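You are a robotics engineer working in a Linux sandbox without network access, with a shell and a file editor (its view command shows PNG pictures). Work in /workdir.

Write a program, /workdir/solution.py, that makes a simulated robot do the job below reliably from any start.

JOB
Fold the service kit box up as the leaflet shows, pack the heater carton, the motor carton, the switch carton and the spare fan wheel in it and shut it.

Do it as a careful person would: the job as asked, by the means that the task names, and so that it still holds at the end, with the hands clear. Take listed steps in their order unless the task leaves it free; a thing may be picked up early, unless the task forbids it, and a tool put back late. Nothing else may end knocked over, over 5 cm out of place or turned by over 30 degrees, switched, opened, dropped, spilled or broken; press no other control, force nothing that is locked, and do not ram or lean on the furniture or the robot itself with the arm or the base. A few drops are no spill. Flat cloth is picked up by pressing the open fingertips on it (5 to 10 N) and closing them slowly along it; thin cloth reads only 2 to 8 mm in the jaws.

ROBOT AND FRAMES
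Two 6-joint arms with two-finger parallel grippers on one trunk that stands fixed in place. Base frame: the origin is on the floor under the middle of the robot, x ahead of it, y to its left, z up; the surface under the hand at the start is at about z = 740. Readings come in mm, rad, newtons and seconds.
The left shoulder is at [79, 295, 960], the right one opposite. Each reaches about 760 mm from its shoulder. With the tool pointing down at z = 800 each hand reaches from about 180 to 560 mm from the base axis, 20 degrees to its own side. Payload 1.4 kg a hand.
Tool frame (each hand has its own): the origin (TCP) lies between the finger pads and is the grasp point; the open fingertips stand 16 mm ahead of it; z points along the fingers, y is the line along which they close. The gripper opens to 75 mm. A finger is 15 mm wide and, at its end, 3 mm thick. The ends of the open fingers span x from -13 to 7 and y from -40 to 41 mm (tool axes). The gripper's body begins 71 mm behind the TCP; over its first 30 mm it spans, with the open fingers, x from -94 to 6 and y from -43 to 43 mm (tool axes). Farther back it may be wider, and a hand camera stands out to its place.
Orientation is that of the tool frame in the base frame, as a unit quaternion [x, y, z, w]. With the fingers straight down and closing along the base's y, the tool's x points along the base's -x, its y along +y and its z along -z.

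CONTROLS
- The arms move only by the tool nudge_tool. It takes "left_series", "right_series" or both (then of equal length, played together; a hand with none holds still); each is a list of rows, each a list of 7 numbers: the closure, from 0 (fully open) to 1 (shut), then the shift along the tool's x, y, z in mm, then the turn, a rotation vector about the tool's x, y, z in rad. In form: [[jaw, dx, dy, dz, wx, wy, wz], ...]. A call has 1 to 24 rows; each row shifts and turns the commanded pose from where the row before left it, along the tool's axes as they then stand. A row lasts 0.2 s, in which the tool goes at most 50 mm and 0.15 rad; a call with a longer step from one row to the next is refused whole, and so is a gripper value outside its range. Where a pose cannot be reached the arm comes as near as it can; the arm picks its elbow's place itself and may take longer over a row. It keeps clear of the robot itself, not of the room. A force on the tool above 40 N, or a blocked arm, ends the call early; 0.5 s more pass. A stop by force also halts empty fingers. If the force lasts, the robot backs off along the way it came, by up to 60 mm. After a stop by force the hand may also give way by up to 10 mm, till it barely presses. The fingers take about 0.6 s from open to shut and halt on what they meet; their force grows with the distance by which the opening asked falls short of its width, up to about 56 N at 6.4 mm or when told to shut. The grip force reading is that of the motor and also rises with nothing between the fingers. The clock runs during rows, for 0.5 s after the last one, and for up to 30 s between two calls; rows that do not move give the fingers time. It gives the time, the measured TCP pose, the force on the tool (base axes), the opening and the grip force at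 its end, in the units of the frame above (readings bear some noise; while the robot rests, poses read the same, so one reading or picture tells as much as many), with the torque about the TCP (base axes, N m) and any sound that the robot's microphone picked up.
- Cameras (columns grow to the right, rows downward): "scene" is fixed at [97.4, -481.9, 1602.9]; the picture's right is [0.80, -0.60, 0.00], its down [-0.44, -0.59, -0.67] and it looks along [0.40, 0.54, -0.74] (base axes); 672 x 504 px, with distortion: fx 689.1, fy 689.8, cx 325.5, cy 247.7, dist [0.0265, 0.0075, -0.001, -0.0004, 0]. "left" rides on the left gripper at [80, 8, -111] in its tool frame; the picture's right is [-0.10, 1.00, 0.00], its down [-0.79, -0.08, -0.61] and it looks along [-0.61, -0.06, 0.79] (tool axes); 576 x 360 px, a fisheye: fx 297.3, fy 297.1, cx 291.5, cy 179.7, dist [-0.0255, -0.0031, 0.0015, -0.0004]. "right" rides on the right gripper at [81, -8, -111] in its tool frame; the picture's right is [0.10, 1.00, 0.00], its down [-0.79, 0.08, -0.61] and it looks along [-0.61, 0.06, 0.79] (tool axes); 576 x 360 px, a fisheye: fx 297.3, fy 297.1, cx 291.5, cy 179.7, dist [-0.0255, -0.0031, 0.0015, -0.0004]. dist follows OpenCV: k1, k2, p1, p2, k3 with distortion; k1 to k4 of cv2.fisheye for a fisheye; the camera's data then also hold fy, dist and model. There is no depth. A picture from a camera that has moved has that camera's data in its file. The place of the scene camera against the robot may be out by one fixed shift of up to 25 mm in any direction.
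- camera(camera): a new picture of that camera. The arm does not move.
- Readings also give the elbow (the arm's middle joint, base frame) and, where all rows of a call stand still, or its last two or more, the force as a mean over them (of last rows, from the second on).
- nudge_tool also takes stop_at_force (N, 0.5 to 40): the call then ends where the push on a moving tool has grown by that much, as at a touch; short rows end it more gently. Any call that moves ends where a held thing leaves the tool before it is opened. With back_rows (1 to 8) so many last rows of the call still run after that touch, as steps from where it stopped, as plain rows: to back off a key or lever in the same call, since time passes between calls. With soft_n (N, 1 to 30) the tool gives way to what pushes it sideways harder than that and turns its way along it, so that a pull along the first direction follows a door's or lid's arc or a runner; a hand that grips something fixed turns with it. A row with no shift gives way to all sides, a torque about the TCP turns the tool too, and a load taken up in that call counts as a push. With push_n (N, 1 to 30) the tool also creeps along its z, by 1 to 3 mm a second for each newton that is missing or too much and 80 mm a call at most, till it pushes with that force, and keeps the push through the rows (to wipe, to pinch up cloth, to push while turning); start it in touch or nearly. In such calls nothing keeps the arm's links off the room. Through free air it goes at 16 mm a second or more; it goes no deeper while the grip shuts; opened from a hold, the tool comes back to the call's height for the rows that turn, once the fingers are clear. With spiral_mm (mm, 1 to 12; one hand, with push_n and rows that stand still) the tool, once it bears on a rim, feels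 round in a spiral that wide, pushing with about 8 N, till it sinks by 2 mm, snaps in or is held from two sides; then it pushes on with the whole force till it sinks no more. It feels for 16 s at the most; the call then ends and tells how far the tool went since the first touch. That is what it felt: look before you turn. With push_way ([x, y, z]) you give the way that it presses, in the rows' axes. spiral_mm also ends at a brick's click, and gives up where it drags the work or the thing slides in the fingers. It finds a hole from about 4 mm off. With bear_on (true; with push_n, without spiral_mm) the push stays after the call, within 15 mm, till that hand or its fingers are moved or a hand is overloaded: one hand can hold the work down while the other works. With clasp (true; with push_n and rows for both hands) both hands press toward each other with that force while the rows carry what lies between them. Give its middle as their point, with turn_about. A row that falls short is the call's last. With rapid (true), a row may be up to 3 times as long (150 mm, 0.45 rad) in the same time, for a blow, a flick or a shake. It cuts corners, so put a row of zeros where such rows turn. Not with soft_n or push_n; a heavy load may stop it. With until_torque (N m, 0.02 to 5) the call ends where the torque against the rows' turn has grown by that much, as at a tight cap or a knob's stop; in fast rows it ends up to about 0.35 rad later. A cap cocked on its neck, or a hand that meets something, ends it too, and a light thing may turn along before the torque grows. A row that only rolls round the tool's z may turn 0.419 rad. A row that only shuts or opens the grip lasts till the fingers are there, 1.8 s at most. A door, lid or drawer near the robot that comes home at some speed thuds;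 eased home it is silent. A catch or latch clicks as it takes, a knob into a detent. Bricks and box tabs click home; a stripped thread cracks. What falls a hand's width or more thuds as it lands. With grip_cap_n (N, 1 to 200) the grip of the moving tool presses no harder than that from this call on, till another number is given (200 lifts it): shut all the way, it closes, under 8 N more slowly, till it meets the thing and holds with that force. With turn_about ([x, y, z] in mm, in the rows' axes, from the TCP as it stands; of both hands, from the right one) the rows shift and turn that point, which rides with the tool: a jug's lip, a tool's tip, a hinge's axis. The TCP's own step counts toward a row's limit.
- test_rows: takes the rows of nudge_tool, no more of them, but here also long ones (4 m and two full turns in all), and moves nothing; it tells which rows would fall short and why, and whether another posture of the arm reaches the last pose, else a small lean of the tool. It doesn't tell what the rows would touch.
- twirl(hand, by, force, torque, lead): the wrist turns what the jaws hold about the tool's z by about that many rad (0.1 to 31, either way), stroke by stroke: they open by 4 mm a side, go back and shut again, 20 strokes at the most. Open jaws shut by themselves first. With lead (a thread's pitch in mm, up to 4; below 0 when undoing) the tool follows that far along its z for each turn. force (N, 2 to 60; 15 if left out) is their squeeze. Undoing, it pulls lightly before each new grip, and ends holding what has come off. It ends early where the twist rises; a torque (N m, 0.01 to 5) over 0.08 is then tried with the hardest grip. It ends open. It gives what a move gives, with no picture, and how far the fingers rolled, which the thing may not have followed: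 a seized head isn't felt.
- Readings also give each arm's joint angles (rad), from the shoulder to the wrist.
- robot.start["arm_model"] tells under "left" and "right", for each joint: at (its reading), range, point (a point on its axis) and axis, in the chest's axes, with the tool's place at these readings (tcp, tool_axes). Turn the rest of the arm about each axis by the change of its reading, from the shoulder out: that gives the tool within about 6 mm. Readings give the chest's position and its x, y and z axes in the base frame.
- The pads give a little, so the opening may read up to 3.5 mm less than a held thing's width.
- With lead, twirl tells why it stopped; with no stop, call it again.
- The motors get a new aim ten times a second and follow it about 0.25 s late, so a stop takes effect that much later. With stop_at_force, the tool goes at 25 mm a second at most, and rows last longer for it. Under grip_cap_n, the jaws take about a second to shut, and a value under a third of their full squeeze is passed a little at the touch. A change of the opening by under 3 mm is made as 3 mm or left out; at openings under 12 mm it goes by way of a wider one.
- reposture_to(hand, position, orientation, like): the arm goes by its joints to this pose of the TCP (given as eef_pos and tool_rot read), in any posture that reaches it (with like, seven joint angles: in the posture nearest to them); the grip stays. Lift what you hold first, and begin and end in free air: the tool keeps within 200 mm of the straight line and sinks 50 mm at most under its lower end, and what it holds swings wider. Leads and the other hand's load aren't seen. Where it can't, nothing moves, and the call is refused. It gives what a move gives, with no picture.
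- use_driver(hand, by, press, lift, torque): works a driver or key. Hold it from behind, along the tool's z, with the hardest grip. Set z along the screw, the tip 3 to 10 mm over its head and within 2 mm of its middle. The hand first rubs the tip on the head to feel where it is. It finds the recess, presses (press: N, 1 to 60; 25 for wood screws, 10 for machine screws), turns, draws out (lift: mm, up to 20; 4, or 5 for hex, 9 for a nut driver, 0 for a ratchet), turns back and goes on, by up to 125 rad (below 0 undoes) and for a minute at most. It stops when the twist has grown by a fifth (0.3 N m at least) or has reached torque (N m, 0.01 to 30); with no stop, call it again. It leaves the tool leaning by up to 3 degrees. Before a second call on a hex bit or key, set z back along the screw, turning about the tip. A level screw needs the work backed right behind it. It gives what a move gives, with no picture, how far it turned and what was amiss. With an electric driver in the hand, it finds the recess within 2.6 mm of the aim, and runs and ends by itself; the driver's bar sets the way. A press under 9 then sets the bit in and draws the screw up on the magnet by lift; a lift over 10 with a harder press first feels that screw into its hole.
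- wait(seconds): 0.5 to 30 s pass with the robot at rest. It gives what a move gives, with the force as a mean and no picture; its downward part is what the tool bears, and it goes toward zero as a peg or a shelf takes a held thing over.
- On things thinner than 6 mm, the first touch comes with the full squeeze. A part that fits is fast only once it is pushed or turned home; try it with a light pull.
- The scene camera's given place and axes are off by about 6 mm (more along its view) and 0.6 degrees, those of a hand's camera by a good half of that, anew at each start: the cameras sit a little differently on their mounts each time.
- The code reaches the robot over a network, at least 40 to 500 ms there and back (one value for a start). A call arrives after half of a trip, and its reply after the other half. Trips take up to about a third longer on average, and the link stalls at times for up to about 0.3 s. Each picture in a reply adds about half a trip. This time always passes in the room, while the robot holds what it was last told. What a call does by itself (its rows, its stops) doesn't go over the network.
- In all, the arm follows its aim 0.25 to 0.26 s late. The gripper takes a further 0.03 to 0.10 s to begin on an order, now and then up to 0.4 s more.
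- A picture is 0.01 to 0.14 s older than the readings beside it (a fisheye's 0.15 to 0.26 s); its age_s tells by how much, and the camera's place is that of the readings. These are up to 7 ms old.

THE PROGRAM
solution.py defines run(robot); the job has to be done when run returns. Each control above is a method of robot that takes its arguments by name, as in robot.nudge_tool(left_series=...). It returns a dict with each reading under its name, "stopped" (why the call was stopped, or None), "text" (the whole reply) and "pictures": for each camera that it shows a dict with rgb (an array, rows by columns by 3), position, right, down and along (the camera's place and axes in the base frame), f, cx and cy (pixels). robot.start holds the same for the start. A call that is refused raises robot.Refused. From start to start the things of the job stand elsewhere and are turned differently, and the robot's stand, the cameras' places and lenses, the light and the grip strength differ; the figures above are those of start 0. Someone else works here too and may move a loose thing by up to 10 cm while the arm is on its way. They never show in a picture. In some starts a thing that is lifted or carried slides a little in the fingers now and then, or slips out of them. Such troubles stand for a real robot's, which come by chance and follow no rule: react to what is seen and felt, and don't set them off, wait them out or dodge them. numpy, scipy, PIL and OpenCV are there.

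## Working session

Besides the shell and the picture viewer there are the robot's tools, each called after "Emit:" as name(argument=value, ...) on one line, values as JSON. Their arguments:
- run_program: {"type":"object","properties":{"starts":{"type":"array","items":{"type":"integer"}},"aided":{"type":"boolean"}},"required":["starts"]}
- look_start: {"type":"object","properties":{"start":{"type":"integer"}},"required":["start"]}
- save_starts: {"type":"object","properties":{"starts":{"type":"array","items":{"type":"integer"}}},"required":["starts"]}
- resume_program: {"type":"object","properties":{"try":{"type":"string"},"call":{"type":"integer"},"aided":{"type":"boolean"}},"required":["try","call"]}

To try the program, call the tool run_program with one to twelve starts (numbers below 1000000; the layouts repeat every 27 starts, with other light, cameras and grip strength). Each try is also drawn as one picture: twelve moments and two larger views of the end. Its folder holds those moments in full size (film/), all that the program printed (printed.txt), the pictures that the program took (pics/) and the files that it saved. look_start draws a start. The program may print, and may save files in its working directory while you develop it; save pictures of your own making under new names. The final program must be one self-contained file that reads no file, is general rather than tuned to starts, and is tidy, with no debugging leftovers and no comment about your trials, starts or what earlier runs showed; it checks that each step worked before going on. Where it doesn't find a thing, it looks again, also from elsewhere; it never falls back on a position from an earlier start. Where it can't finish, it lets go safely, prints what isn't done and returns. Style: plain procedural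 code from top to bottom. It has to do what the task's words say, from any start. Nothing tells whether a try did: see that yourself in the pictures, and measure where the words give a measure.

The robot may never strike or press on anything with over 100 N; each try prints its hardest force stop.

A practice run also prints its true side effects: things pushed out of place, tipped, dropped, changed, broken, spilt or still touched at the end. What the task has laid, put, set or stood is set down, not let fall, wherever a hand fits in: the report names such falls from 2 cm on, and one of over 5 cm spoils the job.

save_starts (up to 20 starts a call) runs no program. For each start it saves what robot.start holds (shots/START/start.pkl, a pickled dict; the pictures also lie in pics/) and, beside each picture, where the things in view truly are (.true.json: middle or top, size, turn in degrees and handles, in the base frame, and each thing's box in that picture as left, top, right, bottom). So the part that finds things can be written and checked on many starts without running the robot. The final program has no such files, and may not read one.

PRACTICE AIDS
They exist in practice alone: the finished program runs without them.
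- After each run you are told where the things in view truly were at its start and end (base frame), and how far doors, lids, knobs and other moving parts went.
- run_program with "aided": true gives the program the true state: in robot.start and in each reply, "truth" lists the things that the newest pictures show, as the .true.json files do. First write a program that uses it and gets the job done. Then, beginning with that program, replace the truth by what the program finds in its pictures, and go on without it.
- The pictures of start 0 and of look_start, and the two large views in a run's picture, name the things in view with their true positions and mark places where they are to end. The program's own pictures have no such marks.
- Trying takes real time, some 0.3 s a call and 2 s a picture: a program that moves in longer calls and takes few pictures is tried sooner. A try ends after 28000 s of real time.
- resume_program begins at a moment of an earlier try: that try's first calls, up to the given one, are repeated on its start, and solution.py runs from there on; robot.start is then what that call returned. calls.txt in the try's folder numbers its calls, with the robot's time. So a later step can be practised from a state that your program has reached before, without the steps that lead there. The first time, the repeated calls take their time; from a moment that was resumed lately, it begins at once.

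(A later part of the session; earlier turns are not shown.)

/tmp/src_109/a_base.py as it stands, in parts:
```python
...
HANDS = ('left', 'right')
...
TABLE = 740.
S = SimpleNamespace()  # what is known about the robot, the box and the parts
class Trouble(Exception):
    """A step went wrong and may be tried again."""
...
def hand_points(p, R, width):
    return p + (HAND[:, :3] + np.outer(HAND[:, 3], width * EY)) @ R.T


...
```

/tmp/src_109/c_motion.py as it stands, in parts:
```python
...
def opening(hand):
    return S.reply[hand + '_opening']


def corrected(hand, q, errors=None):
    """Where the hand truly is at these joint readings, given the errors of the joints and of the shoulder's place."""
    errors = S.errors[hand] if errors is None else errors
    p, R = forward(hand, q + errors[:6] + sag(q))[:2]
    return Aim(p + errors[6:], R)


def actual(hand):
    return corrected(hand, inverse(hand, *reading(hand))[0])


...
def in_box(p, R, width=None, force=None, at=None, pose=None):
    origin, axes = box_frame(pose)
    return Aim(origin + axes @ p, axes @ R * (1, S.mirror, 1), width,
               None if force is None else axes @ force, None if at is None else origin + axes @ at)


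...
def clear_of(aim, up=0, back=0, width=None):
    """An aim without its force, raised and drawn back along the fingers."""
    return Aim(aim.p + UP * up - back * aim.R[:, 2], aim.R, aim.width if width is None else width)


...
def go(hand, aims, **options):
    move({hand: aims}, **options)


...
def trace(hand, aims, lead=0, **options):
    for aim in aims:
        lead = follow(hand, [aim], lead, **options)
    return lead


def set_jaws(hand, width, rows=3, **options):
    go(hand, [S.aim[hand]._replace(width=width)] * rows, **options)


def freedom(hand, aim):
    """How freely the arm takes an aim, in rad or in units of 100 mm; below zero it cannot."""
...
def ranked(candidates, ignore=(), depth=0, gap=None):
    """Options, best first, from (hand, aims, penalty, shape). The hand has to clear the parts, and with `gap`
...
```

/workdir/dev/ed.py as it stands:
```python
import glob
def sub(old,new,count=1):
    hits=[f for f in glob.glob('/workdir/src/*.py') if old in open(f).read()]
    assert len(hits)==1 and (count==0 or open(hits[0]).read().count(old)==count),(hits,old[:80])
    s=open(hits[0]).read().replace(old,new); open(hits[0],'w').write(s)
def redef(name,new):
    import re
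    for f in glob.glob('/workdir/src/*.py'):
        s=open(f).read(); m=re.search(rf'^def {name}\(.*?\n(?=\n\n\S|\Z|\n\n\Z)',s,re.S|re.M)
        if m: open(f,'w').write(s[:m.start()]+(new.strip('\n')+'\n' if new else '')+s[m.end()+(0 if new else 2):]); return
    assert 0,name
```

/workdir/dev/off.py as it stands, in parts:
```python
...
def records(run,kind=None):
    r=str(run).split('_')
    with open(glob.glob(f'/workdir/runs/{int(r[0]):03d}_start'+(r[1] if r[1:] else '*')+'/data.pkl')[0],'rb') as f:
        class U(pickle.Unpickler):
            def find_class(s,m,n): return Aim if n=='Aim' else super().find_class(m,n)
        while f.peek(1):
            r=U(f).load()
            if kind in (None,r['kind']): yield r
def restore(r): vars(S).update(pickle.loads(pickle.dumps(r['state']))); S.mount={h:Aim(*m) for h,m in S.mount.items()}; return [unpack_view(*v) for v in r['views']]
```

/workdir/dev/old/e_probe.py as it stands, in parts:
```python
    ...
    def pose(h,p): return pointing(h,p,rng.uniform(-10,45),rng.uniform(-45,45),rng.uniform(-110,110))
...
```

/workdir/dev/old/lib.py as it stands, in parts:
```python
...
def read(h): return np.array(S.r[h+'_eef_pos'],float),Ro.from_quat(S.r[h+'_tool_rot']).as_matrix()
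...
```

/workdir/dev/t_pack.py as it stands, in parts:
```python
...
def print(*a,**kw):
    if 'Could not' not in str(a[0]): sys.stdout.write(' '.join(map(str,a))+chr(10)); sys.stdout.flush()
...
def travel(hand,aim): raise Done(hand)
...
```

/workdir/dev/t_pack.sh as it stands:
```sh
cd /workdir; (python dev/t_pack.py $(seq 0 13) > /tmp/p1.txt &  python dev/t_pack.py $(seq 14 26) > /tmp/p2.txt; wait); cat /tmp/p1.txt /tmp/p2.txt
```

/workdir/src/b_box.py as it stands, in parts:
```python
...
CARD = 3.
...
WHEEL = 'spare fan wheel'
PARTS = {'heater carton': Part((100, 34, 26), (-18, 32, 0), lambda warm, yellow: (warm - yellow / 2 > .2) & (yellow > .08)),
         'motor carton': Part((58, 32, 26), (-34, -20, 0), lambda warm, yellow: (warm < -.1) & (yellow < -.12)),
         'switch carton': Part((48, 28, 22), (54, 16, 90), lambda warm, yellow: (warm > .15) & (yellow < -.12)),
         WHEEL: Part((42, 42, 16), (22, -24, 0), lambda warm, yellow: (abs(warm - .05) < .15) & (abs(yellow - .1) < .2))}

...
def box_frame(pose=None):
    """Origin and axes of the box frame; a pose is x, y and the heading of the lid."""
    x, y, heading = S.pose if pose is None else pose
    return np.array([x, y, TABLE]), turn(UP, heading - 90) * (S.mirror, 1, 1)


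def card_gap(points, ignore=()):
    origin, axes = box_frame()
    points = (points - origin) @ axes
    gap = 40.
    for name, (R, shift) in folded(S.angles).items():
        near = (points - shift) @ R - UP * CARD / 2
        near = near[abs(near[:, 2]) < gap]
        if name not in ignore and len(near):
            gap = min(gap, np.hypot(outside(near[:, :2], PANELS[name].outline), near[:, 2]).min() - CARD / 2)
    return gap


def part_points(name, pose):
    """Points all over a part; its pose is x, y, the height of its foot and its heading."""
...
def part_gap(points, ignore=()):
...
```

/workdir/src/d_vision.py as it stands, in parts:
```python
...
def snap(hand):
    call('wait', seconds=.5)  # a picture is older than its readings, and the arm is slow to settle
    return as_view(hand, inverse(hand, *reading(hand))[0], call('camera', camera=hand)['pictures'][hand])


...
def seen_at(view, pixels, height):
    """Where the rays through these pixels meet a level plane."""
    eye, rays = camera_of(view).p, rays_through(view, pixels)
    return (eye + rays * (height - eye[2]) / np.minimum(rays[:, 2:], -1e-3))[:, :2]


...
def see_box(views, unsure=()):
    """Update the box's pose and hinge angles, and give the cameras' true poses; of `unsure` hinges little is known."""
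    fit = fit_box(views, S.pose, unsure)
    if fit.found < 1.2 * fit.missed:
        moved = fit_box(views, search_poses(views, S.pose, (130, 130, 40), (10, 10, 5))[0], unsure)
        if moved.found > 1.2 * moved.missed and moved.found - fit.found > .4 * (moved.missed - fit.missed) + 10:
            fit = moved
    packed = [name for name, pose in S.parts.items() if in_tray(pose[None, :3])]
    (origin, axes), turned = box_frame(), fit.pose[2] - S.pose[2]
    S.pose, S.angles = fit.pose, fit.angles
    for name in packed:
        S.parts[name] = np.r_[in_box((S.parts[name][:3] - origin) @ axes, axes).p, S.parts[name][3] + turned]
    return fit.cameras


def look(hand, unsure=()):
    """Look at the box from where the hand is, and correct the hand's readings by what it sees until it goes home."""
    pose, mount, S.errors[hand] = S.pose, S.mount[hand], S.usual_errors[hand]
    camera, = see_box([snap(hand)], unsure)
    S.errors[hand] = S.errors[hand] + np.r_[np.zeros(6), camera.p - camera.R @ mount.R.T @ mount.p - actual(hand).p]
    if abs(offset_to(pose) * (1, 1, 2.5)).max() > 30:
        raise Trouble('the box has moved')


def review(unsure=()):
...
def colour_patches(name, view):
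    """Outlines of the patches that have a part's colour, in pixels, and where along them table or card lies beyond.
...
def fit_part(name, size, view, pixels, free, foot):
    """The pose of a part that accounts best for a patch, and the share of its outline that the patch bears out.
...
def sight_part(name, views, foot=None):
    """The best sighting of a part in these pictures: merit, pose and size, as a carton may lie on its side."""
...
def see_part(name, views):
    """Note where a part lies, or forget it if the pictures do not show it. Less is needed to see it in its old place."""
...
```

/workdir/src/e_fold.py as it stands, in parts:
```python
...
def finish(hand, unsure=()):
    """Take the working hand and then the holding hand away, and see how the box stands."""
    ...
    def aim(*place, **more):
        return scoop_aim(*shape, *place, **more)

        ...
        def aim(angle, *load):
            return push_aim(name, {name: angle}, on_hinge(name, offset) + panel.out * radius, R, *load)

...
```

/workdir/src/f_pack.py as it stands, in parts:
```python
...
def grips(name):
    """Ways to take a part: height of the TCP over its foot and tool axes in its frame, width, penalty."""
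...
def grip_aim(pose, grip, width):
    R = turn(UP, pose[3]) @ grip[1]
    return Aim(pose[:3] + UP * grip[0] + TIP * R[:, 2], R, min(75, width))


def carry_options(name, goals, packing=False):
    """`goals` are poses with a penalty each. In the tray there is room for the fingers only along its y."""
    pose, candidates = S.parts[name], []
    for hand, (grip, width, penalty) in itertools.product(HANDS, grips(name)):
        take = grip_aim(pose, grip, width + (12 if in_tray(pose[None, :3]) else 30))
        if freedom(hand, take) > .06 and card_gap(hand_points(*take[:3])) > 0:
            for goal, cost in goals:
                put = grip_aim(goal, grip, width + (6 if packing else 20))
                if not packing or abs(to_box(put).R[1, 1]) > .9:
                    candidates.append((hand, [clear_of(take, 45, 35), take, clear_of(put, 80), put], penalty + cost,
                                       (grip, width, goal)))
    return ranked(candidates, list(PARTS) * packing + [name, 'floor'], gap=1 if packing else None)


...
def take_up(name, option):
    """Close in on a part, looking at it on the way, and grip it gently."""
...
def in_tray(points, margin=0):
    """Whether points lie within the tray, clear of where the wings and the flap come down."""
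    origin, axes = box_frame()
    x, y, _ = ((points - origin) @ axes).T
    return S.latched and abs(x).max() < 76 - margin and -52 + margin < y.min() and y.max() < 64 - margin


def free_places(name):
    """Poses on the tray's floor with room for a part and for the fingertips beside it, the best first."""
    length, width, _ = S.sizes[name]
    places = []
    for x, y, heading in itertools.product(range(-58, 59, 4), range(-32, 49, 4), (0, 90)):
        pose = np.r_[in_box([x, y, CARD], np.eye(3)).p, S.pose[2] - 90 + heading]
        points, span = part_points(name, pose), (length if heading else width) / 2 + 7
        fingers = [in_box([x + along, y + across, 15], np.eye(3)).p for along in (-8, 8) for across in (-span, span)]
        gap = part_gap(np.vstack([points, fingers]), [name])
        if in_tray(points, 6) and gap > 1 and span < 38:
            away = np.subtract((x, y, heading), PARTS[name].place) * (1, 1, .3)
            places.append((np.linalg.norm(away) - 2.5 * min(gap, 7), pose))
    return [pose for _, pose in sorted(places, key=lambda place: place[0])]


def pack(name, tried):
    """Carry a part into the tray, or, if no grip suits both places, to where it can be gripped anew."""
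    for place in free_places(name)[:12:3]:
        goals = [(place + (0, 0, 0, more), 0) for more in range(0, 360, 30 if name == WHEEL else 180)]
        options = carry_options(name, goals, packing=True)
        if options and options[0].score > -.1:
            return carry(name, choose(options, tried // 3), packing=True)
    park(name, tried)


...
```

```bash
cd /workdir; cat > dev/t_intray.py <<'E'
exec(open('/workdir/dev/off.py').read())
def rel(p,pose):
    o,a=box_frame(pose); return ((p[:3]-o)@a)[:2]
E0,E1=[],[]
for run in sys.argv[1:]:
    for r in records(run,'part'):
        if len(r['views'])!=1 or not r['state']['latched']: continue
        n=r['name']; t=r['tparts'][n]
        if t is None or t[2]<741.5: continue
        v,=restore(r); S.usual_errors=dict(S.errors); hand=v.hand
        tr=rel(t,r['tpose']); m,p,_=sight_part(n,[v]); a=rel(p,S.pose)-tr
        pose0=S.pose.copy(); cam,=see_box([v]); mount=S.mount[hand]
        d=cam.p-cam.R@mount.R.T@mount.p-corrected(hand,v.q).p
        S.errors[hand]=S.errors[hand]+np.r_[np.zeros(6),d]
        m2,p,_=sight_part(n,[v]); b=rel(p,S.pose)-tr
        E0.append(a);E1.append(b)
        print(run,n[:6],'true',np.round(tr,1),'before',np.round(a,1),'after',np.round(b,1),'tip',np.round(d,1),'box',np.round(S.pose-pose0,1),round(m2,2))
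print(np.sqrt(np.mean(np.square(E0),0)),np.sqrt(np.mean(np.square(E1),0)))
E
python dev/t_intray.py 114_3 114_4 114_6 114_9 113_1 113_12 113_16
```

```text
114_3 heater true [-15.8  34.2] before [-2.3 -0.5] after [ 1.6 -1. ] tip [-0.9  0.1 -0.9] box [ 2.8 -0.6  0. ] 0.86
114_3 motor  true [-28.9 -21.5] before [-1.6  0.5] after [1.  0.1] tip [-0.5  0.3  0.6] box [ 2.3 -0.2 -0.3] 0.7
114_3 switch true [57.2 16. ] before [-4.9  0.5] after [-2.3  0.1] tip [-1.2  0.  -0.7] box [ 0.9 -0.   0.5] 0.67
114_3 spare  true [ 26.1 -19.7] before [1.5 0.2] after [ 0.7 -0.7] tip [-1.1 -0.  -0.8] box [ 0.1 -0.5  0.4] 0.8
114_4 heater true [-16.3  31.9] before [-1.8  0.1] after [ 1.4 -1.5] tip [-0.4  0.6 -0.5] box [ 2.6 -1.2 -0.1] 0.81
114_4 motor  true [-27.7 -20. ] before [-1.5  0.3] after [ 2.  -0.4] tip [-0.5  0.4  0.4] box [ 3.1 -0.5 -0.2] 0.65
114_4 switch true [58.8 19.1] before [-6. -2.] after [-3.  -0.7] tip [-0.4 -0.1 -1.4] box [2.  1.8 0.8] 0.64
114_4 spare  true [ 24.1 -14.4] before [ 1.2 -1.9] after [5.1 0.3] tip [-0.7 -0.3 -1.1] box [2.3 1.8 0.6] 0.89
114_6 heater true [-15.8  33.2] before [-2.1 -0.2] after [ 0.3 -1. ] tip [-0.8  0.1 -0.4] box [ 1.5 -0.9 -0. ] 0.88
114_6 motor  true [-31.  -20.6] before [-0.6  0.1] after [ 1.3 -0.4] tip [-0.3  0.   0.4] box [ 1.6 -0.4 -0.3] 0.72
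114_6 switch true [56.3 15. ] before [-4.6  1.1] after [-2.3  0. ] tip [-1.   0.2 -0.5] box [ 1.2 -0.9  0.2] 0.81Traceback (most recent call last):
  File "/workdir/dev/t_intray.py", line 11, in <module>
    tr=rel(t,r['tpose']); m,p,_=sight_part(n,[v]); a=rel(p,S.pose)-tr
                                                     ~~~^^^^^^^^^^
  File "/workdir/dev/t_intray.py", line 3, in rel
    o,a=box_frame(pose); return ((p[:3]-o)@a)[:2]
                                  ~^^^^
TypeError: 'NoneType' object is not subscriptable
```

```bash
cd /workdir; f() { grep -v 'travel\|settle\|go_home:' | sed 's/:[0-9]*</</' | cut -c1-${1:-150}; }; awk '/pack the spare fan wheel try 0/,/step 9/' runs/114_start6/log.txt | f; echo; awk '/pack the spare fan wheel try 0/,/try 1/' runs/114_start3/log.txt | f; echo;  awk '/pack the spare fan wheel try 0/,/step 9/' runs/114_start9/log.txt | f
```

```text
=== pack the spare fan wheel try 0 (call 886, step 8)
   OPT pack<handle right 0.25 42 z-14,22,-97 x53,-81,-26 24
   PART spare fan wheel 495,-401,740,0 -126,440,0 err [-3.2, 2.5, 0.0, -50.0]
#891 take_up<carry r:-129,440,40 e-3,0,3 F5,-1,1 o72 g0 | 
   PART spare fan wheel 494,-399,740,0 -125,438,0 err [-4.2, 4.6, 0.0, -50.0]
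#894 take_up<carry r:-127,440,5 e-2,-3,2 F-4,0,0 o72 g0 | 
#895 take_up<carry r:-126,442,3 e-1,-1,0 F-1,0,0 o44 g13 | 
#896 carry<pack r:-121,440,34 e3,1,-4 F-2,1,-1 o44 g14 | 
#901 carry<pack r:18,-17,56 e0,-1,2 F4,5,1 o44 g13 | 
#902 carry<pack r:17,-18,31 e-2,-2,10 F1,-2,4 o44 g14 | 
#903 carry<pack r:17,-19,16 e-2,-6,16 F-3,-6,7 o43 g16 | 
#904 carry<pack r:18,-19,17 e-1,-6,17 F1,1,0 o48 g0 | 
#905 carry<pack r:26,-13,75 e0,1,-4 F-1,-2,-1 o48 g0 | 
   PART spare fan wheel False False BAD
   SEE#914 review<finish 396,46,-93  err [-1.2, -0.4, -0.5] 
=== pack the spare fan wheel try 1 (call 914, step 8)
   PART spare fan wheel False False BAD
   PART spare fan wheel False False BAD
   PART spare fan wheel False False BAD
   TROUBLE the spare fan wheel is nowhere to be seen
   SEE#972 review<handle 398,46,-94 flap=92 NBE=3 NW=103 err [0.1, 0.0, -0.7] flap=92/63 NBE=3/95 BAD
=== pack the spare fan wheel try 2 (call 972, step 8)
   PART spare fan wheel False False BAD
   PART spare fan wheel False False BAD
   PART spare fan wheel 384,62,743,-5 15,-14,3 err [1.3, -0.7, 0.0, 83.5]
##### step 9 shut the box (call 1026) t=1859

=== pack the spare fan wheel try 0 (call 877, step 8)
   OPT pack<handle right 0.22 42 z-25,6,-97 x94,-22,-26 8
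   PART spare fan wheel 563,-408,740,13 -192,442,0 err [-5.7, 1.0, 0.0, -40.0]
#882 take_up<carry r:-193,444,42 e-1,2,5 F-1,1,0 o72 g0 | 
   PART spare fan wheel 491,-441,740,13 -123,480,0 err [-1.4, 0.8, 0.0, -43.0]
   TROUBLE the spare fan wheel has been moved
#885 withdraw<back_off r:-185,444,114 e2,1,-7 F10,-2,-2 o75 g0 | 
   SEE#892 review<handle 400,46,-94 flap=88 NW=102 err [-1.5, -0.0, -0.7] flap=88/56 BAD
=== pack the spare fan wheel try 1 (call 892, step 8)

=== pack the spare fan wheel try 0 (call 941, step 8)
   OPT pack<handle right 0.25 42 z-15,21,-97 x54,-80,-26 16
   PART spare fan wheel 490,-452,740,0 -131,492,0 err [-1.6, 1.3, 0.0, 89.0]
#946 take_up<carry r:-133,490,41 e-2,-2,4 F-1,-1,1 o72 g0 | 
   PART spare fan wheel 490,-451,740,0 -130,491,0 err [-2.0, 2.1, 0.0, 89.0]
#949 take_up<carry r:-133,494,6 e-2,-2,4 F0,-1,1 o72 g0 | 
#950 take_up<carry r:-131,495,4 e0,-1,1 F0,0,0 o44 g13 | 
#951 carry<pack r:-127,492,34 e3,-1,-4 F0,0,0 o44 g12 | 
#956 carry<pack r:14,-21,57 e-1,0,4 F-1,0,1 o44 g13 | 
#957 carry<pack r:17,-22,32 e1,-1,11 F1,1,4 o44 g13 | 
#958 carry<pack r:16,-22,8 e1,-3,10 F0,0,1 o41 g14 |  STOP stopped in row 3 (right hand): the held thing left the tool; the commanded pose is now the 
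   TROUBLE stopped in row 3 (right hand): the held thing left the tool; the commanded pose is now the measured one
#959 withdraw<back_off l:85,-241,276 e0,0,-3 F2,2,-4 o75 g0 | 
#963 set_down<withdraw r:16,-22,8 e0,0,2 F4,4,2 o41 g13 | 
#964 set_down<withdraw r:16,-22,7 e1,0,1 F1,1,1 o51 g0 | 
#965 withdraw<back_off r:23,-20,80 e0,2,-6 F1,2,-3 o71 g0 | NBE=86 FBE=92
   SEE#972 review<handle 397,55,-96 NBE=83 err [-1.3, -2.6, 0.3] 
=== pack the spare fan wheel try 1 (call 972, step 8)
   PART spare fan wheel 382,79,743,6 17,-23,3 err [-0.2, 1.5, 0.0, 57.9]
##### step 9 shut the box (call 990) t=1971
```

```bash
cd /workdir; rm -rf /tmp/src_114; cp -r src /tmp/src_114; cat > /tmp/e.py <<'E'
exec(open('/workdir/dev/ed.py').read())
sub('(-18, 32, 0)','(-46, 8, 90)'); sub('(-34, -20, 0)','(18, 32, 0)'); sub('(54, 16, 90)','(-2, -20, 90)'); sub('(22, -24, 0)','(42, -20, 0)')
redef('carry_options','''def carry_options(name, goals, packing=False):
    """`goals` are poses with a penalty each."""
    pose, candidates = S.parts[name], []
    for hand, (grip, width, penalty) in itertools.product(HANDS, grips(name)):
        take = grip_aim(pose, grip, width + (8 if in_tray(pose[None, :3]) else 30))
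        if freedom(hand, take) > .06 and card_gap(hand_points(*take[:3])) > 0:
            for goal, cost in goals:
                put = grip_aim(goal, grip, width + (6 if packing else 20))
                candidates.append((hand, [clear_of(take, 45, 35), take, clear_of(put, 80), put], penalty + cost,
                                   (grip, width, goal)))
    return ranked(candidates, [name, 'floor'], gap=2 if packing else None)
''')
redef('free_places','''def free_places(name):
    """Poses on the tray's floor with room for a part, the best first."""
    places = []
    for x, y, heading in itertools.product(range(-58, 59, 4), range(-32, 49, 4), (0, 90)):
        pose = np.r_[in_box([x, y, CARD], np.eye(3)).p, S.pose[2] - 90 + heading]
        points = part_points(name, pose)
        gap = part_gap(points, [name])
        if in_tray(points, 4) and gap > 3:
            away = np.subtract((x, y, heading), PARTS[name].place) * (1, 1, .3)
            places.append((np.linalg.norm(away) - 2 * min(gap, 10), pose))
    return [pose for _, pose in sorted(places, key=lambda place: place[0])]
''')
sub('abs(x).max() < 76 - margin and -52 + margin < y.min() and y.max() < 64 - margin','abs(x).max() < 70 - margin and -49 + margin < y.min() and y.max() < 66 - margin')
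E
python /tmp/e.py; sed -i "s/:{o.hand\[0\]}{o.score:.2f}\")/:{o.hand[0]}{o.score:.2f}\"+('xy'[int(abs(to_box(o.aims[3]).R[1,1])>.7)]+str(round(np.degrees(np.arccos(-o.aims[3].R[2,2]))))if packing else ''))/" dev/t_pack.py; sh dev/t_pack.sh | cut -d'|' -f2 | cut -c1-170
```

```text
 heP-46,8:l0.20x30 mo RAKE ('left', 55, 90) 0.12 moP18,32:l-0.01x45 sw RAKE ('right', 40, -90) 0.16 swP-2,-20:r0.20x30 spP42,-20:r0.25y15 4s
 heP-46,8:l0.26x0 moP18,32:l0.20y30 swP-2,-20:r0.25x15 spP42,-20:r0.25y15 5s
 he RAKE ('left', 65, 90) -0.02 heP-46,8:l0.09x30 moP18,32:l0.30y0 swP-2,-20:r0.25x15 spP42,-20:r0.25y15 6s
 heP-46,8:l0.25x15 moP18,32:l0.30y0 swP-2,-20:r0.25x15 spP42,-20:r0.23y15 3s
 heP-46,8:l0.26x0 moP18,32:l-0.01x45 swP-2,-20:r0.25x15 spP42,-20:r0.05y30 3s
 heP-46,8:l0.26x0 moP18,24:l0.02y45 swP-2,-20:r0.25x15 spP42,-20:r0.25y15 5s
 heP-46,8:l0.25x15 moP18,32:l0.30y0 swP-2,-20:r0.25x15 spP42,-20:r0.25y15 3s
 heP-46,8:l0.26x0 mo RAKE ('left', 65, 90) -0.05 moP18,32:l-0.01x45 swP-2,-20:r0.25x15 spP42,-20:r0.25y15 7s
 heP-34,8:l-0.08x45 moP22,32:l0.01y15 swP10,-16:r0.30x0 sp>435,-300,180:r0.26 sp>435,-300,180:r0.28 sp>435,-300,180:r0.28 sp>435,-300,180:r0.28 sp>435,-300,180:r0.28 sp>4
 heP-46,8:l0.26x0 mo RAKE ('left', 60, 90) 0.06 moP18,32:l-0.01y30 swP-2,-20:r0.25x15 spP42,-20:r0.25y15 7s
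 heP-46,8:l0.20x30 moP18,32:l0.15y0 swP-2,-20:r0.30x0 spP42,-20:r0.27y0 7s
 heP-46,8:l0.26x0 moP18,32:l0.26y0 swP-2,-20:r0.25x15 spP42,-20:r0.25y15 7s
 heP-34,8:l-0.01x45 moP26,24:l0.17x30 swP14,-20:r0.30x0 sp>435,-350,180:r0.26 sp>435,-350,180:r0.28 sp>435,-350,180:r0.28 sp>435,-350,180:r0.28 sp>435,-350,180:r0.28 sp>4
 heP-46,8:l0.26x0 moP18,32:l0.17x15 swP-2,-20:r0.25x15 spP42,-20:r0.25y15 4s
 heP-46,8:l0.26x0 moP18,32:l0.25y15 swP-2,-20:r0.25x15 spP42,-20:r0.25y15 5s
 heP-34,8:l-0.01x45 moP22,32:l0.30y0 sw>490,-550,180:r0.14 swP10,-16:r0.25x15 sp>435,-400,180:r0.23 sp>435,-400,180:r0.28 sp>435,-400,180:r0.28 sp>435,-400,180:r0.28 sp>4
 heP-46,8:l0.20x30 moP18,32:l0.30y0 swP-2,-20:r0.30x0 spP42,-20:r0.25y15 3s
 heP-46,8:l0.20x30 moP18,32:l0.30y0 swP-2,-20:r0.30x0 spP42,-20:r0.30y0 9s
 heP-46,8:l0.26x0 moP18,32:l0.20y30 swP-2,-20:r0.25x15 spP42,-20:r0.25y15 6s
 heP-46,8:l0.26x0 moP18,32:r0.27x0 swP-2,-20:r0.20x30 spP42,-20:r0.25y15 4s
 heP-46,8:l0.20x30 moP18,32:l0.30y0 swP-2,-20:r0.30x0 spP42,-20:r0.29y0 4s
 heP-46,8:l0.26x0 moP18,32:l0.18x15 swP-2,-20:r0.25x15 spP46,-20:l-0.02x30 2s
 heP-46,8:l0.20x30 moP18,32:l-0.01x30 swP-2,-20:r0.30x0 spP42,-20:r0.01y15 4s
 heP-46,8:l0.20x30 moP18,32:l0.17x30 swP-2,-20:r0.25x15 spP42,-20:r0.30y0 4s
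 heP-46,8:l0.26x0 moP18,32:l0.30y0 swP-2,-20:r0.15x30 spP42,-20:r0.25y15 2s
 heP-46,8:l0.26x0 moP18,32:l0.20y30 sw>545,-350,0:r0.08 swP-2,-20:r0.25x15 spP42,-20:r0.25y15 7s
 heP-46,8:l0.26x0 moP18,32:l0.17x30 swP-2,-20:r0.25x15 spP42,-20:r0.25y15 9s
```

```bash
cd /workdir; cat > /tmp/e.py <<'E'
exec(open('/workdir/dev/ed.py').read())
sub('''    return [pose for _, pose in sorted(places, key=lambda place: place[0])]
''','''    places.sort(key=lambda place: place[0])
    return [pose for cost, pose in places[:5] if cost < places[0][0] + 5]
''')
sub('"""Poses on the tray\'s floor with room for a part, the best first."""','"""The best poses on the tray\'s floor for a part: near its own place, and clear of the others."""')
sub('for place in free_places(name)[:12:3]:','for place in free_places(name):')
E
python /tmp/e.py; sh dev/t_pack.sh | cut -d'|' -f2 | cut -c1-170 | sed -n '5,6p;9p;13p;16p;22p'
```

```text
 heP-46,8:l0.26x0 moP18,32:l-0.01x45 swP-2,-20:r0.25x15 spP42,-20:r0.05y30 3s
 heP-46,8:l0.26x0 mo>490,300,0:l-0.08 moP18,32:l0.30y0 swP-2,-20:r0.25x15 spP42,-20:r0.25y15 6s
 heP-42,8:l-0.08x45 moP18,32:l0.20y30 swP2,-20:r0.30x0 spP46,-20:r0.30y0 6s
 heP-42,8:l-0.01x45 moP18,32:l0.17x30 swP2,-20:r0.30x0 spP46,-20:r0.30y0 2s
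 heP-42,8:l-0.01x45 moP18,32:l0.30y0 sw>490,-550,180:r0.14 swP2,-20:r0.25x15 spP46,-20:r0.25y15 3s
 heP-46,8:l0.26x0 moP18,32:l0.18x15 swP-2,-20:r0.25x15 spP46,-20:l-0.02x30 2s
```

```bash
cd /workdir; cat > /tmp/e.py <<'E'
exec(open('/workdir/dev/ed.py').read())
sub('''    packed = [name for name, pose in S.parts.items() if in_tray(pose[None, :3])]
    (origin, axes), turned = box_frame(), fit.pose[2] - S.pose[2]
    S.pose, S.angles = fit.pose, fit.angles
    for name in packed:
        S.parts[name] = np.r_[in_box((S.parts[name][:3] - origin) @ axes, axes).p, S.parts[name][3] + turned]
    return fit.cameras
''','''    packed = [name for name, pose in S.parts.items() if in_tray(pose[None, :3])]
    before, S.pose, S.angles = S.pose, fit.pose, fit.angles
    S.parts.update({name: moved_with_box(S.parts[name], before) for name in packed})
    return fit.cameras
''')
sub('''def card_gap(points, ignore=()):''','''def moved_with_box(pose, before):
    """The pose of a part in the tray, from its pose when the box stood at `before`."""
    origin, axes = box_frame(before)
    return np.r_[in_box((pose[:3] - origin) @ axes, axes).p, pose[3] + S.pose[2] - before[2]]


def card_gap(points, ignore=()):''')
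sub('''    camera, = see_box([snap(hand)], unsure)
''','''    view = snap(hand)
    camera, = see_box([view], unsure)
''')
sub('''        raise Trouble('the box has moved')
''','''        raise Trouble('the box has moved')
    return view
''')
redef('carry','''def way_into_tray(name, hand, grip, goal):
    """Look at the box and at how a part sits in the fingers. It goes down well clear of the back ears, and then slides up to them."""
    before, view = S.pose, look(hand)
    goal = moved_with_box(goal, before)
    put = grip_aim(goal, grip, 0)
    held = actual(hand).p - put.p + goal[:3]
    merit, seen, _ = sight_part(name, [view], held[2])
    if merit > .3:
        put = put._replace(p=put.p - np.clip(seen[:3] - held, -15, 15))
    origin, axes = box_frame()
    entry = put._replace(p=put.p - axes[:, 1] * max(0, ((part_points(name, goal) - origin) @ axes[:, 1]).max() - 50))
    return goal, [clear_of(entry, 45), clear_of(entry, 15), clear_of(put, 2), put]


def carry(name, option, packing=False):
    hand, (grip, width, goal) = option.hand, option.shape

    def check_grip():
        if abs(opening(hand) - width + 1.5) > 6:
            raise Trouble(f'the {name} is not in the fingers')

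    take_up(name, option)
    check_grip()
    go(hand, [clear_of(actual(hand), 25, 10, 0)], step=10)
    check_grip()
    put = grip_aim(goal, grip, 0)
    travel(hand, clear_of(put, 62 if packing else 25, width=None), step=20)
    check_grip()
    goal, way = way_into_tray(name, hand, grip, goal) if packing else (goal, [clear_of(put, 15), put])
    trace(hand, way, step=8)
    check_grip()
    S.carried, S.parts[name] = None, goal
    set_jaws(hand, width + (6 if packing else 20))
    go(hand, [clear_of(S.aim[hand], 10, 15), clear_of(S.aim[hand], 55, 25)], step=10)
    see_part(name, [look(hand) if packing else snap(hand)])
    finish(hand)
''')
E
python /tmp/e.py; sed -n '/^def visible_rims/,/^def rim_strength/p' src/d_vision.py; python dev/show.py 114_6 907,1026 1 2>&1 | tail -3; grep -n "PART spare" runs/114_start6/log.txt | tail -3; python - <<'E'
exec(open('/workdir/dev/off.py').read())
print([(r['n'],len(r['views'])) for r in records('114_6','part') if r['n']>900])
E
```

```text
def visible_rims(view, camera, places, chosen):
    """Rim samples of the chosen panels that stand out against something farther away: their indices, pixels and
    outward normals in the picture, and whether what lies behind them is card."""
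    index = np.flatnonzero(chosen[MODEL.panel])
    points = carried_by(places, MODEL.panel[index], MODEL.point[index])
    tangent, out, face = np.einsum('kij,knj->nki', places[0][MODEL.panel[index]], MODEL.ways[index])
    rays = points - camera.p
    keep = (rays * out).sum(1) * (rays * face).sum(1) < 0
    index, points, rays, tangent, outward = index[keep], points[keep], rays[keep], tangent[keep], (out + face)[keep]
    aside = np.cross(tangent, rays)
    step = np.maximum(3.2, np.linalg.norm(rays, axis=1) / 140)
    aside *= (np.sign((aside * outward).sum(1)) * step / np.linalg.norm(aside, axis=1))[:, None]
    hidden, backed = np.zeros((2, len(index)), bool)
    for axes, shift, panel in zip(*places, PANELS.values()):
        eye, beside = (camera.p - shift) @ axes - UP * CARD / 2, (rays + aside) @ axes
        depth = -eye[2] / beside[:, 2]
        hit = (depth > 0) & (outside(eye[:2] + depth[:, None] * beside[:, :2], panel.outline) < 2)
        hidden |= hit & ((depth < 1) | (abs(eye[2] + rays @ axes[:, 2]) < 4.5))
        backed |= hit
    pixels, normals = image_normals(view, camera, points[~hidden], tangent[~hidden], aside[~hidden])
    return index[~hidden], pixels, normals, backed[~hidden]


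def rim_strength(view, pixels, normals, backed, offsets):
832:   PART spare fan wheel False False BAD
843:   PART spare fan wheel False False BAD
854:   PART spare fan wheel 384,62,743,-5 15,-14,3 err [1.3, -0.7, 0.0, 83.5]
[(907, 1), (932, 4), (950, 4), (968, 4), (990, 4), (1008, 4), (1026, 4)]
```

View /workdir/v/s.png

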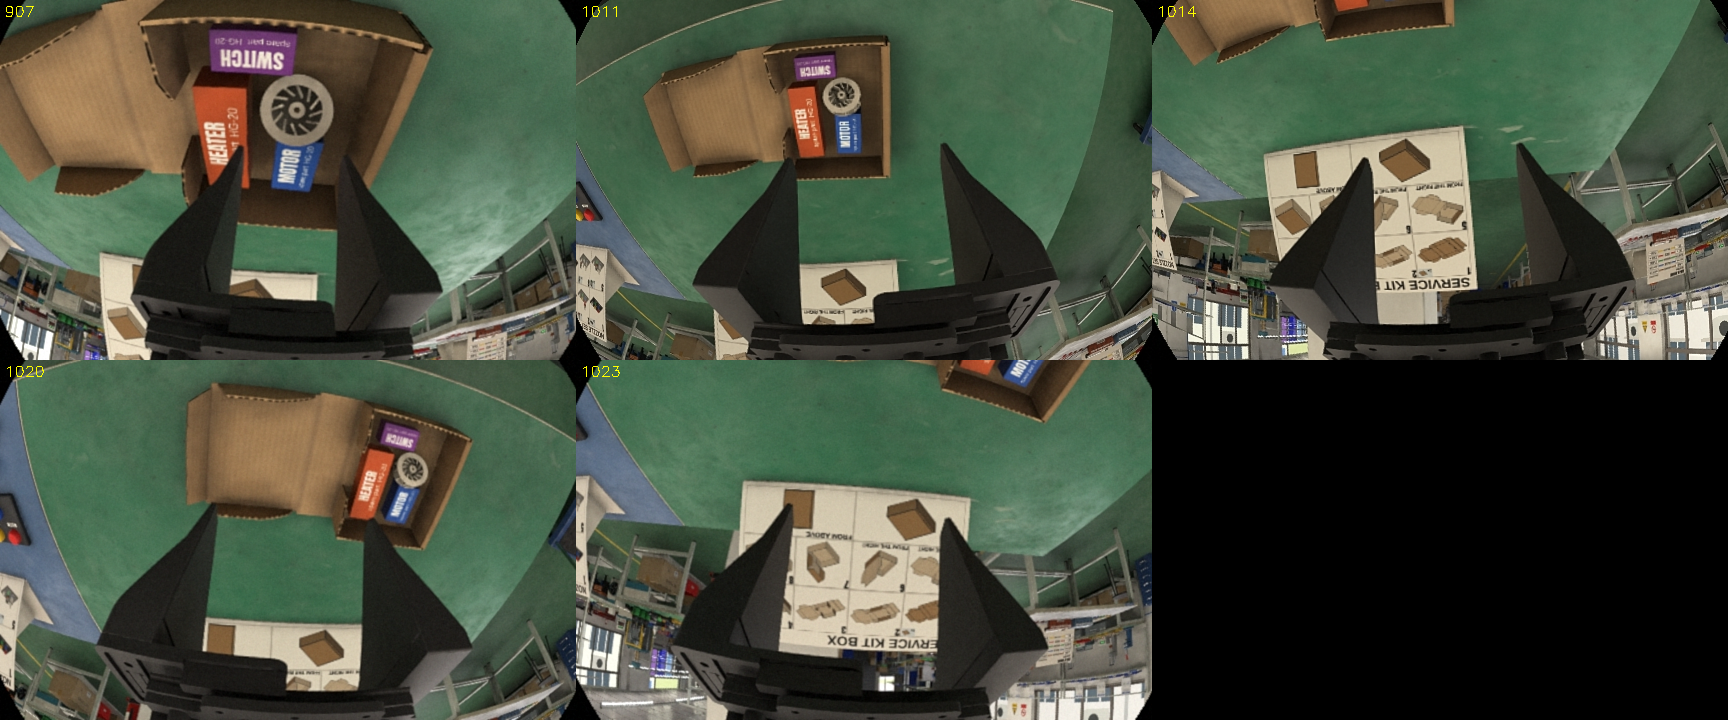

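```bash
cd /workdir; cat > /tmp/e.py <<'E'
exec(open('/workdir/dev/ed.py').read())
redef('sight_part','''def sight_part(name, views, foot=None):
    """The best sighting of a part in these pictures: merit, pose and size.
    A carton may lie on its side, and in the tray a part may lean on another one."""
    size = length, width, height = PARTS[name].size
    sightings = [(0, None, None)]
    for view in views:
        for pixels, free in colour_patches(name, view):
            points = seen_at(view, pixels, (foot or TABLE) + height)
            middle, extent = np.r_[points.mean(0), TABLE + CARD][None], np.ptp(points, axis=0).max()
            if 150 < middle[0, 0] < 900 and abs(middle[0, 1]) < 700 and .5 * width < extent < length + 70:
                level = foot or TABLE + CARD * (card_gap(middle) < 1)
                ways = [(size, level, 0)] + [((length, height, width), level, .15)] * (name != WHEEL)
                for shape, base, doubt in ways + [(size, level + 15, .15)] * int(in_tray(middle) and not foot):
                    merit, pose = fit_part(name, shape, view, pixels, free, base)
                    sightings.append((merit - doubt, pose, shape))
    return max(sightings, key=lambda sighting: sighting[0])
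''')
E
python /tmp/e.py; python - <<'E'
exec(open('/workdir/dev/off.py').read())
for run in '114_6 114_3 114_4 114_9 113_12'.split():
  for r in records(run,'part'):
    t=r['tparts'][r['name']]
    if r['state']['latched'] and t is not None and t[2]>741.5:
        vs=restore(r); m,p,s=sight_part(r['name'],vs); print(run,r['n'],r['name'][:6],round(m,2),p is not None and np.round(p[:3]-t[:3],1),round(t[2]),end=' | ')
  print()
E
f() { grep -v 'travel\|settle\|go_home:' | sed 's/:[0-9]*</</' | cut -c1-${1:-150}; }; awk '/fold the near back ear try 0/,/fold the far back ear try 0/' runs/114_start4/log.txt | head -150 | f | grep -v 'withdraw\|with_hold<'
```

```text
114_6 823 heater 0.88 [ 1.1 -0.6  0. ] 743 | 114_6 851 motor  0.72 [-0.  -0.8  0. ] 743 | 114_6 879 switch 0.81 [ 3.1 -0.9  0. ] 743 | 114_6 907 spare  0 False 743 | 114_6 932 spare  0.0 [8.8 6.1 0. ] 743 | 114_6 950 spare  0 False 743 | 114_6 968 spare  0.34 [-3.7  1.2 15. ] 743 | 114_6 990 spare  0 False 743 | 114_6 1008 spare  0 False 743 | 114_6 1026 spare  0.42 [-4.   1.2 15. ] 743 | 
114_3 814 heater 0.85 [-0.8 -0.8  0. ] 743 | 114_3 842 motor  0.7 [-0.9 -1.5  0. ] 743 | 114_3 870 switch 0.67 [ 1.9 -0.6  0. ] 743 | 114_3 913 spare  0.76 [-2.7  0.1  0. ] 743 | 
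114_4 900 heater 0.81 [ 1.  -1.3  0. ] 743 | 114_4 989 motor  0.65 [ 0.6 -1.4  0. ] 743 | 114_4 1017 switch 0.66 [ 5.7 -0.1  0. ] 743 | 114_4 1045 spare  0.88 [-1.8  1.3  0. ] 743 | 
114_9 843 heater 0.03 [-1.9 -1.  15. ] 743 | 114_9 868 heater 0.67 [-5.1 10.  15. ] 743 | 114_9 906 motor  0.59 [ 2.1 -1.8  0. ] 743 | 114_9 934 switch 0.81 [ 2.9 -1.1  0. ] 743 | 114_9 990 spare  0.76 [-0.2  1.5  0. ] 743 | 
113_12 836 heater 0.5 [-0.7  1.6  0. ] 743 | 113_12 888 motor  0.75 [3.7 0.3 0. ] 743 | 113_12 916 switch 0.58 [7.9 2.3 0. ] 743 | 113_12 943 spare  0.75 [-2.   1.4  0. ] 743 | 
=== fold the near back ear try 0 (call 279, step 4)
   OPT push<fold_ear right 0.28  z0,0,-100 x40,-92,0 76 hold 0,-93
   SEE#286 look<push 402,44,-78  err [-1.0, 2.9, 1.5] FFE=0/-5 FBE=0/-6 tip 0,0,-1
#287 push<fold_ear r:118,107,13 e-3,-1,2 F1,0,1 o0 g46 | 
#288 push<fold_ear r:96,109,20 e-1,-1,1 F2,1,0 o0 g46 | NBE=10
#289 push<fold_ear r:76,105,25 e3,0,-1 F3,2,0 o0 g46 | NS=88 NBE=22
#290 push<fold_ear r:60,88,31 e3,-1,0 F4,3,1 o0 g46 | front=2 NS=86 NBE=61
#291 push<fold_ear r:56,60,35 e3,-4,1 F3,3,0 o0 g46 | front=1 NS=71 NBE=109
#292 push<fold_ear r:67,38,34 e6,-5,0 F4,2,0 o0 g46 | NS=64 NBE=141
#293 push<fold_ear r:75,30,32 e8,-5,0 F1,1,1 o0 g46 | NS=62 NBE=156
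#294 push<fold_ear r:76,30,32 e9,-5,0 F0,0,0 o0 g46 | 
#295 push<fold_ear r:58,92,99 e2,1,-3 F6,2,0 o0 g46 | NBE=83
#299 finish<push l:-1,-92,77 e1,-1,-3 F-1,-1,0 o0 g42 | 
   SEE#306 review<finish 402,43,-79 NS=62 NBE=4 err [-2.1, 1.5, 0.8] NBE=4/83 FFE=0/-5 FBE=0/-6 BAD
=== fold the near back ear try 1 (call 306, step 4)
=== bring the box in front of the robot try 0 (call 306, step 4)
   OPT shift_box<centre_box left 0.30 1 near side -20 z0,0,-100 x0,-100,0 46
   SEE#310 look<shift_box 404,41,-79  err [-0.7, 0.0, 0.6] NBE=3/83 FFE=0/-5 FBE=0/-6 BAD tip 0,-2,-2
#311 shift_box<centre_box l:101,-19,22 e1,1,3 F1,-1,1 o56 g0 | 
#312 shift_box<centre_box l:97,-18,26 e-3,2,6 F0,0,2 o2 g60 | NS=89
#313 shift_box<centre_box l:76,-15,25 e0,1,3 F-2,4,-1 o2 g60 | 
#314 shift_box<centre_box l:77,-15,25 e0,2,3 F0,1,0 o2 g60 | 
#315 shift_box<centre_box l:87,-20,24 e0,1,2 F-1,1,1 o56 g0 | NS=73
#316 shift_box<centre_box l:88,-21,85 e1,-1,-3 F-2,3,0 o56 g0 | 
   SEE#323 review<finish 412,34,-82 NS=73 FS=80 err [-0.3, 1.0, -0.3] NBE=1/83 FFE=0/-5 FBE=0/-6 BAD
   OPT push<fold_ear right 0.21  z-17,-12,-98 x44,-90,4 82 hold 0,-93
   SEE#331 look<push 413,36,-82  err [0.6, 2.9, 0.3] NBE=2/83 FFE=0/-5 FBE=0/-6 BAD tip 0,0,0
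#332 push<fold_ear r:113,108,18 e0,-1,2 F-1,0,1 o0 g46 | 
#333 push<fold_ear r:82,106,24 e-5,-2,2 F-2,-1,0 o0 g46 | 
#334 push<fold_ear r:59,97,31 e-7,-4,5 F1,1,0 o0 g46 | 
#335 push<fold_ear r:48,78,35 e-6,-6,4 F3,2,0 o0 g46 | 
#336 push<fold_ear r:53,55,37 e1,-8,4 F1,0,0 o0 g46 | NS=71 NBE=113
#337 push<fold_ear r:67,37,33 e8,-7,0 F0,1,2 o0 g46 | NS=66 NBE=144
#338 push<fold_ear r:77,31,30 e11,-4,-1 F0,3,-1 o0 g46 | NS=62 NBE=158
#339 push<fold_ear r:77,31,30 e11,-4,-1 F0,1,1 o0 g46 | 
#340 push<fold_ear r:55,90,96 e1,2,-5 F0,-1,-3 o0 g45 | NBE=88
#344 finish<push l:1,-93,75 e1,-2,-5 F-5,2,-2 o0 g46 | 
   SEE#351 review<finish 411,35,-82 NS=63 NBE=3 err [-1.0, 2.1, -0.1] NBE=3/88 FFE=0/-5 FBE=0/-6 BAD
=== fold the near back ear try 2 (call 351, step 4)
   OPT push<fold_ear right 0.19  z15,-21,-97 x40,-88,25 73 hold 0,-93
   SEE#360 look<push 410,36,-81 NBE=15 err [-1.8, 3.1, 0.9] NBE=15/88 FFE=0/-5 FBE=0/-6 BAD tip 0,0,-1
#361 push<fold_ear r:111,114,14 e-1,-1,1 F0,-1,1 o0 g46 | 
#362 push<fold_ear r:82,106,24 e-5,-4,1 F5,1,1 o0 g46 | 
#363 push<fold_ear r:60,94,35 e-7,-3,3 F0,0,0 o0 g46 | 
#364 push<fold_ear r:56,68,41 e-2,-6,4 F1,2,-1 o0 g46 | NBE=96
#365 push<fold_ear r:64,46,42 e3,-6,4 F1,1,0 o0 g46 | NBE=127
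#366 push<fold_ear r:83,32,33 e10,-3,0 F-2,0,0 o0 g46 | NS=60 NBE=161
#367 push<fold_ear r:83,32,33 e11,-3,0 F-1,0,1 o0 g45 | 
#368 push<fold_ear r:62,87,103 e2,-1,-3 F0,0,-1 o0 g46 | NBE=92
#372 finish<push l:1,-95,76 e3,-3,-3 F0,0,-1 o0 g46 | 
   SEE#379 review<finish 411,35,-82 NS=60 NBE=87 err [-0.9, 1.8, -0.2] NBE=87/92 FFE=0/-5 FBE=0/-6
=== fold the far back ear try 0 (call 379, step 4)
```

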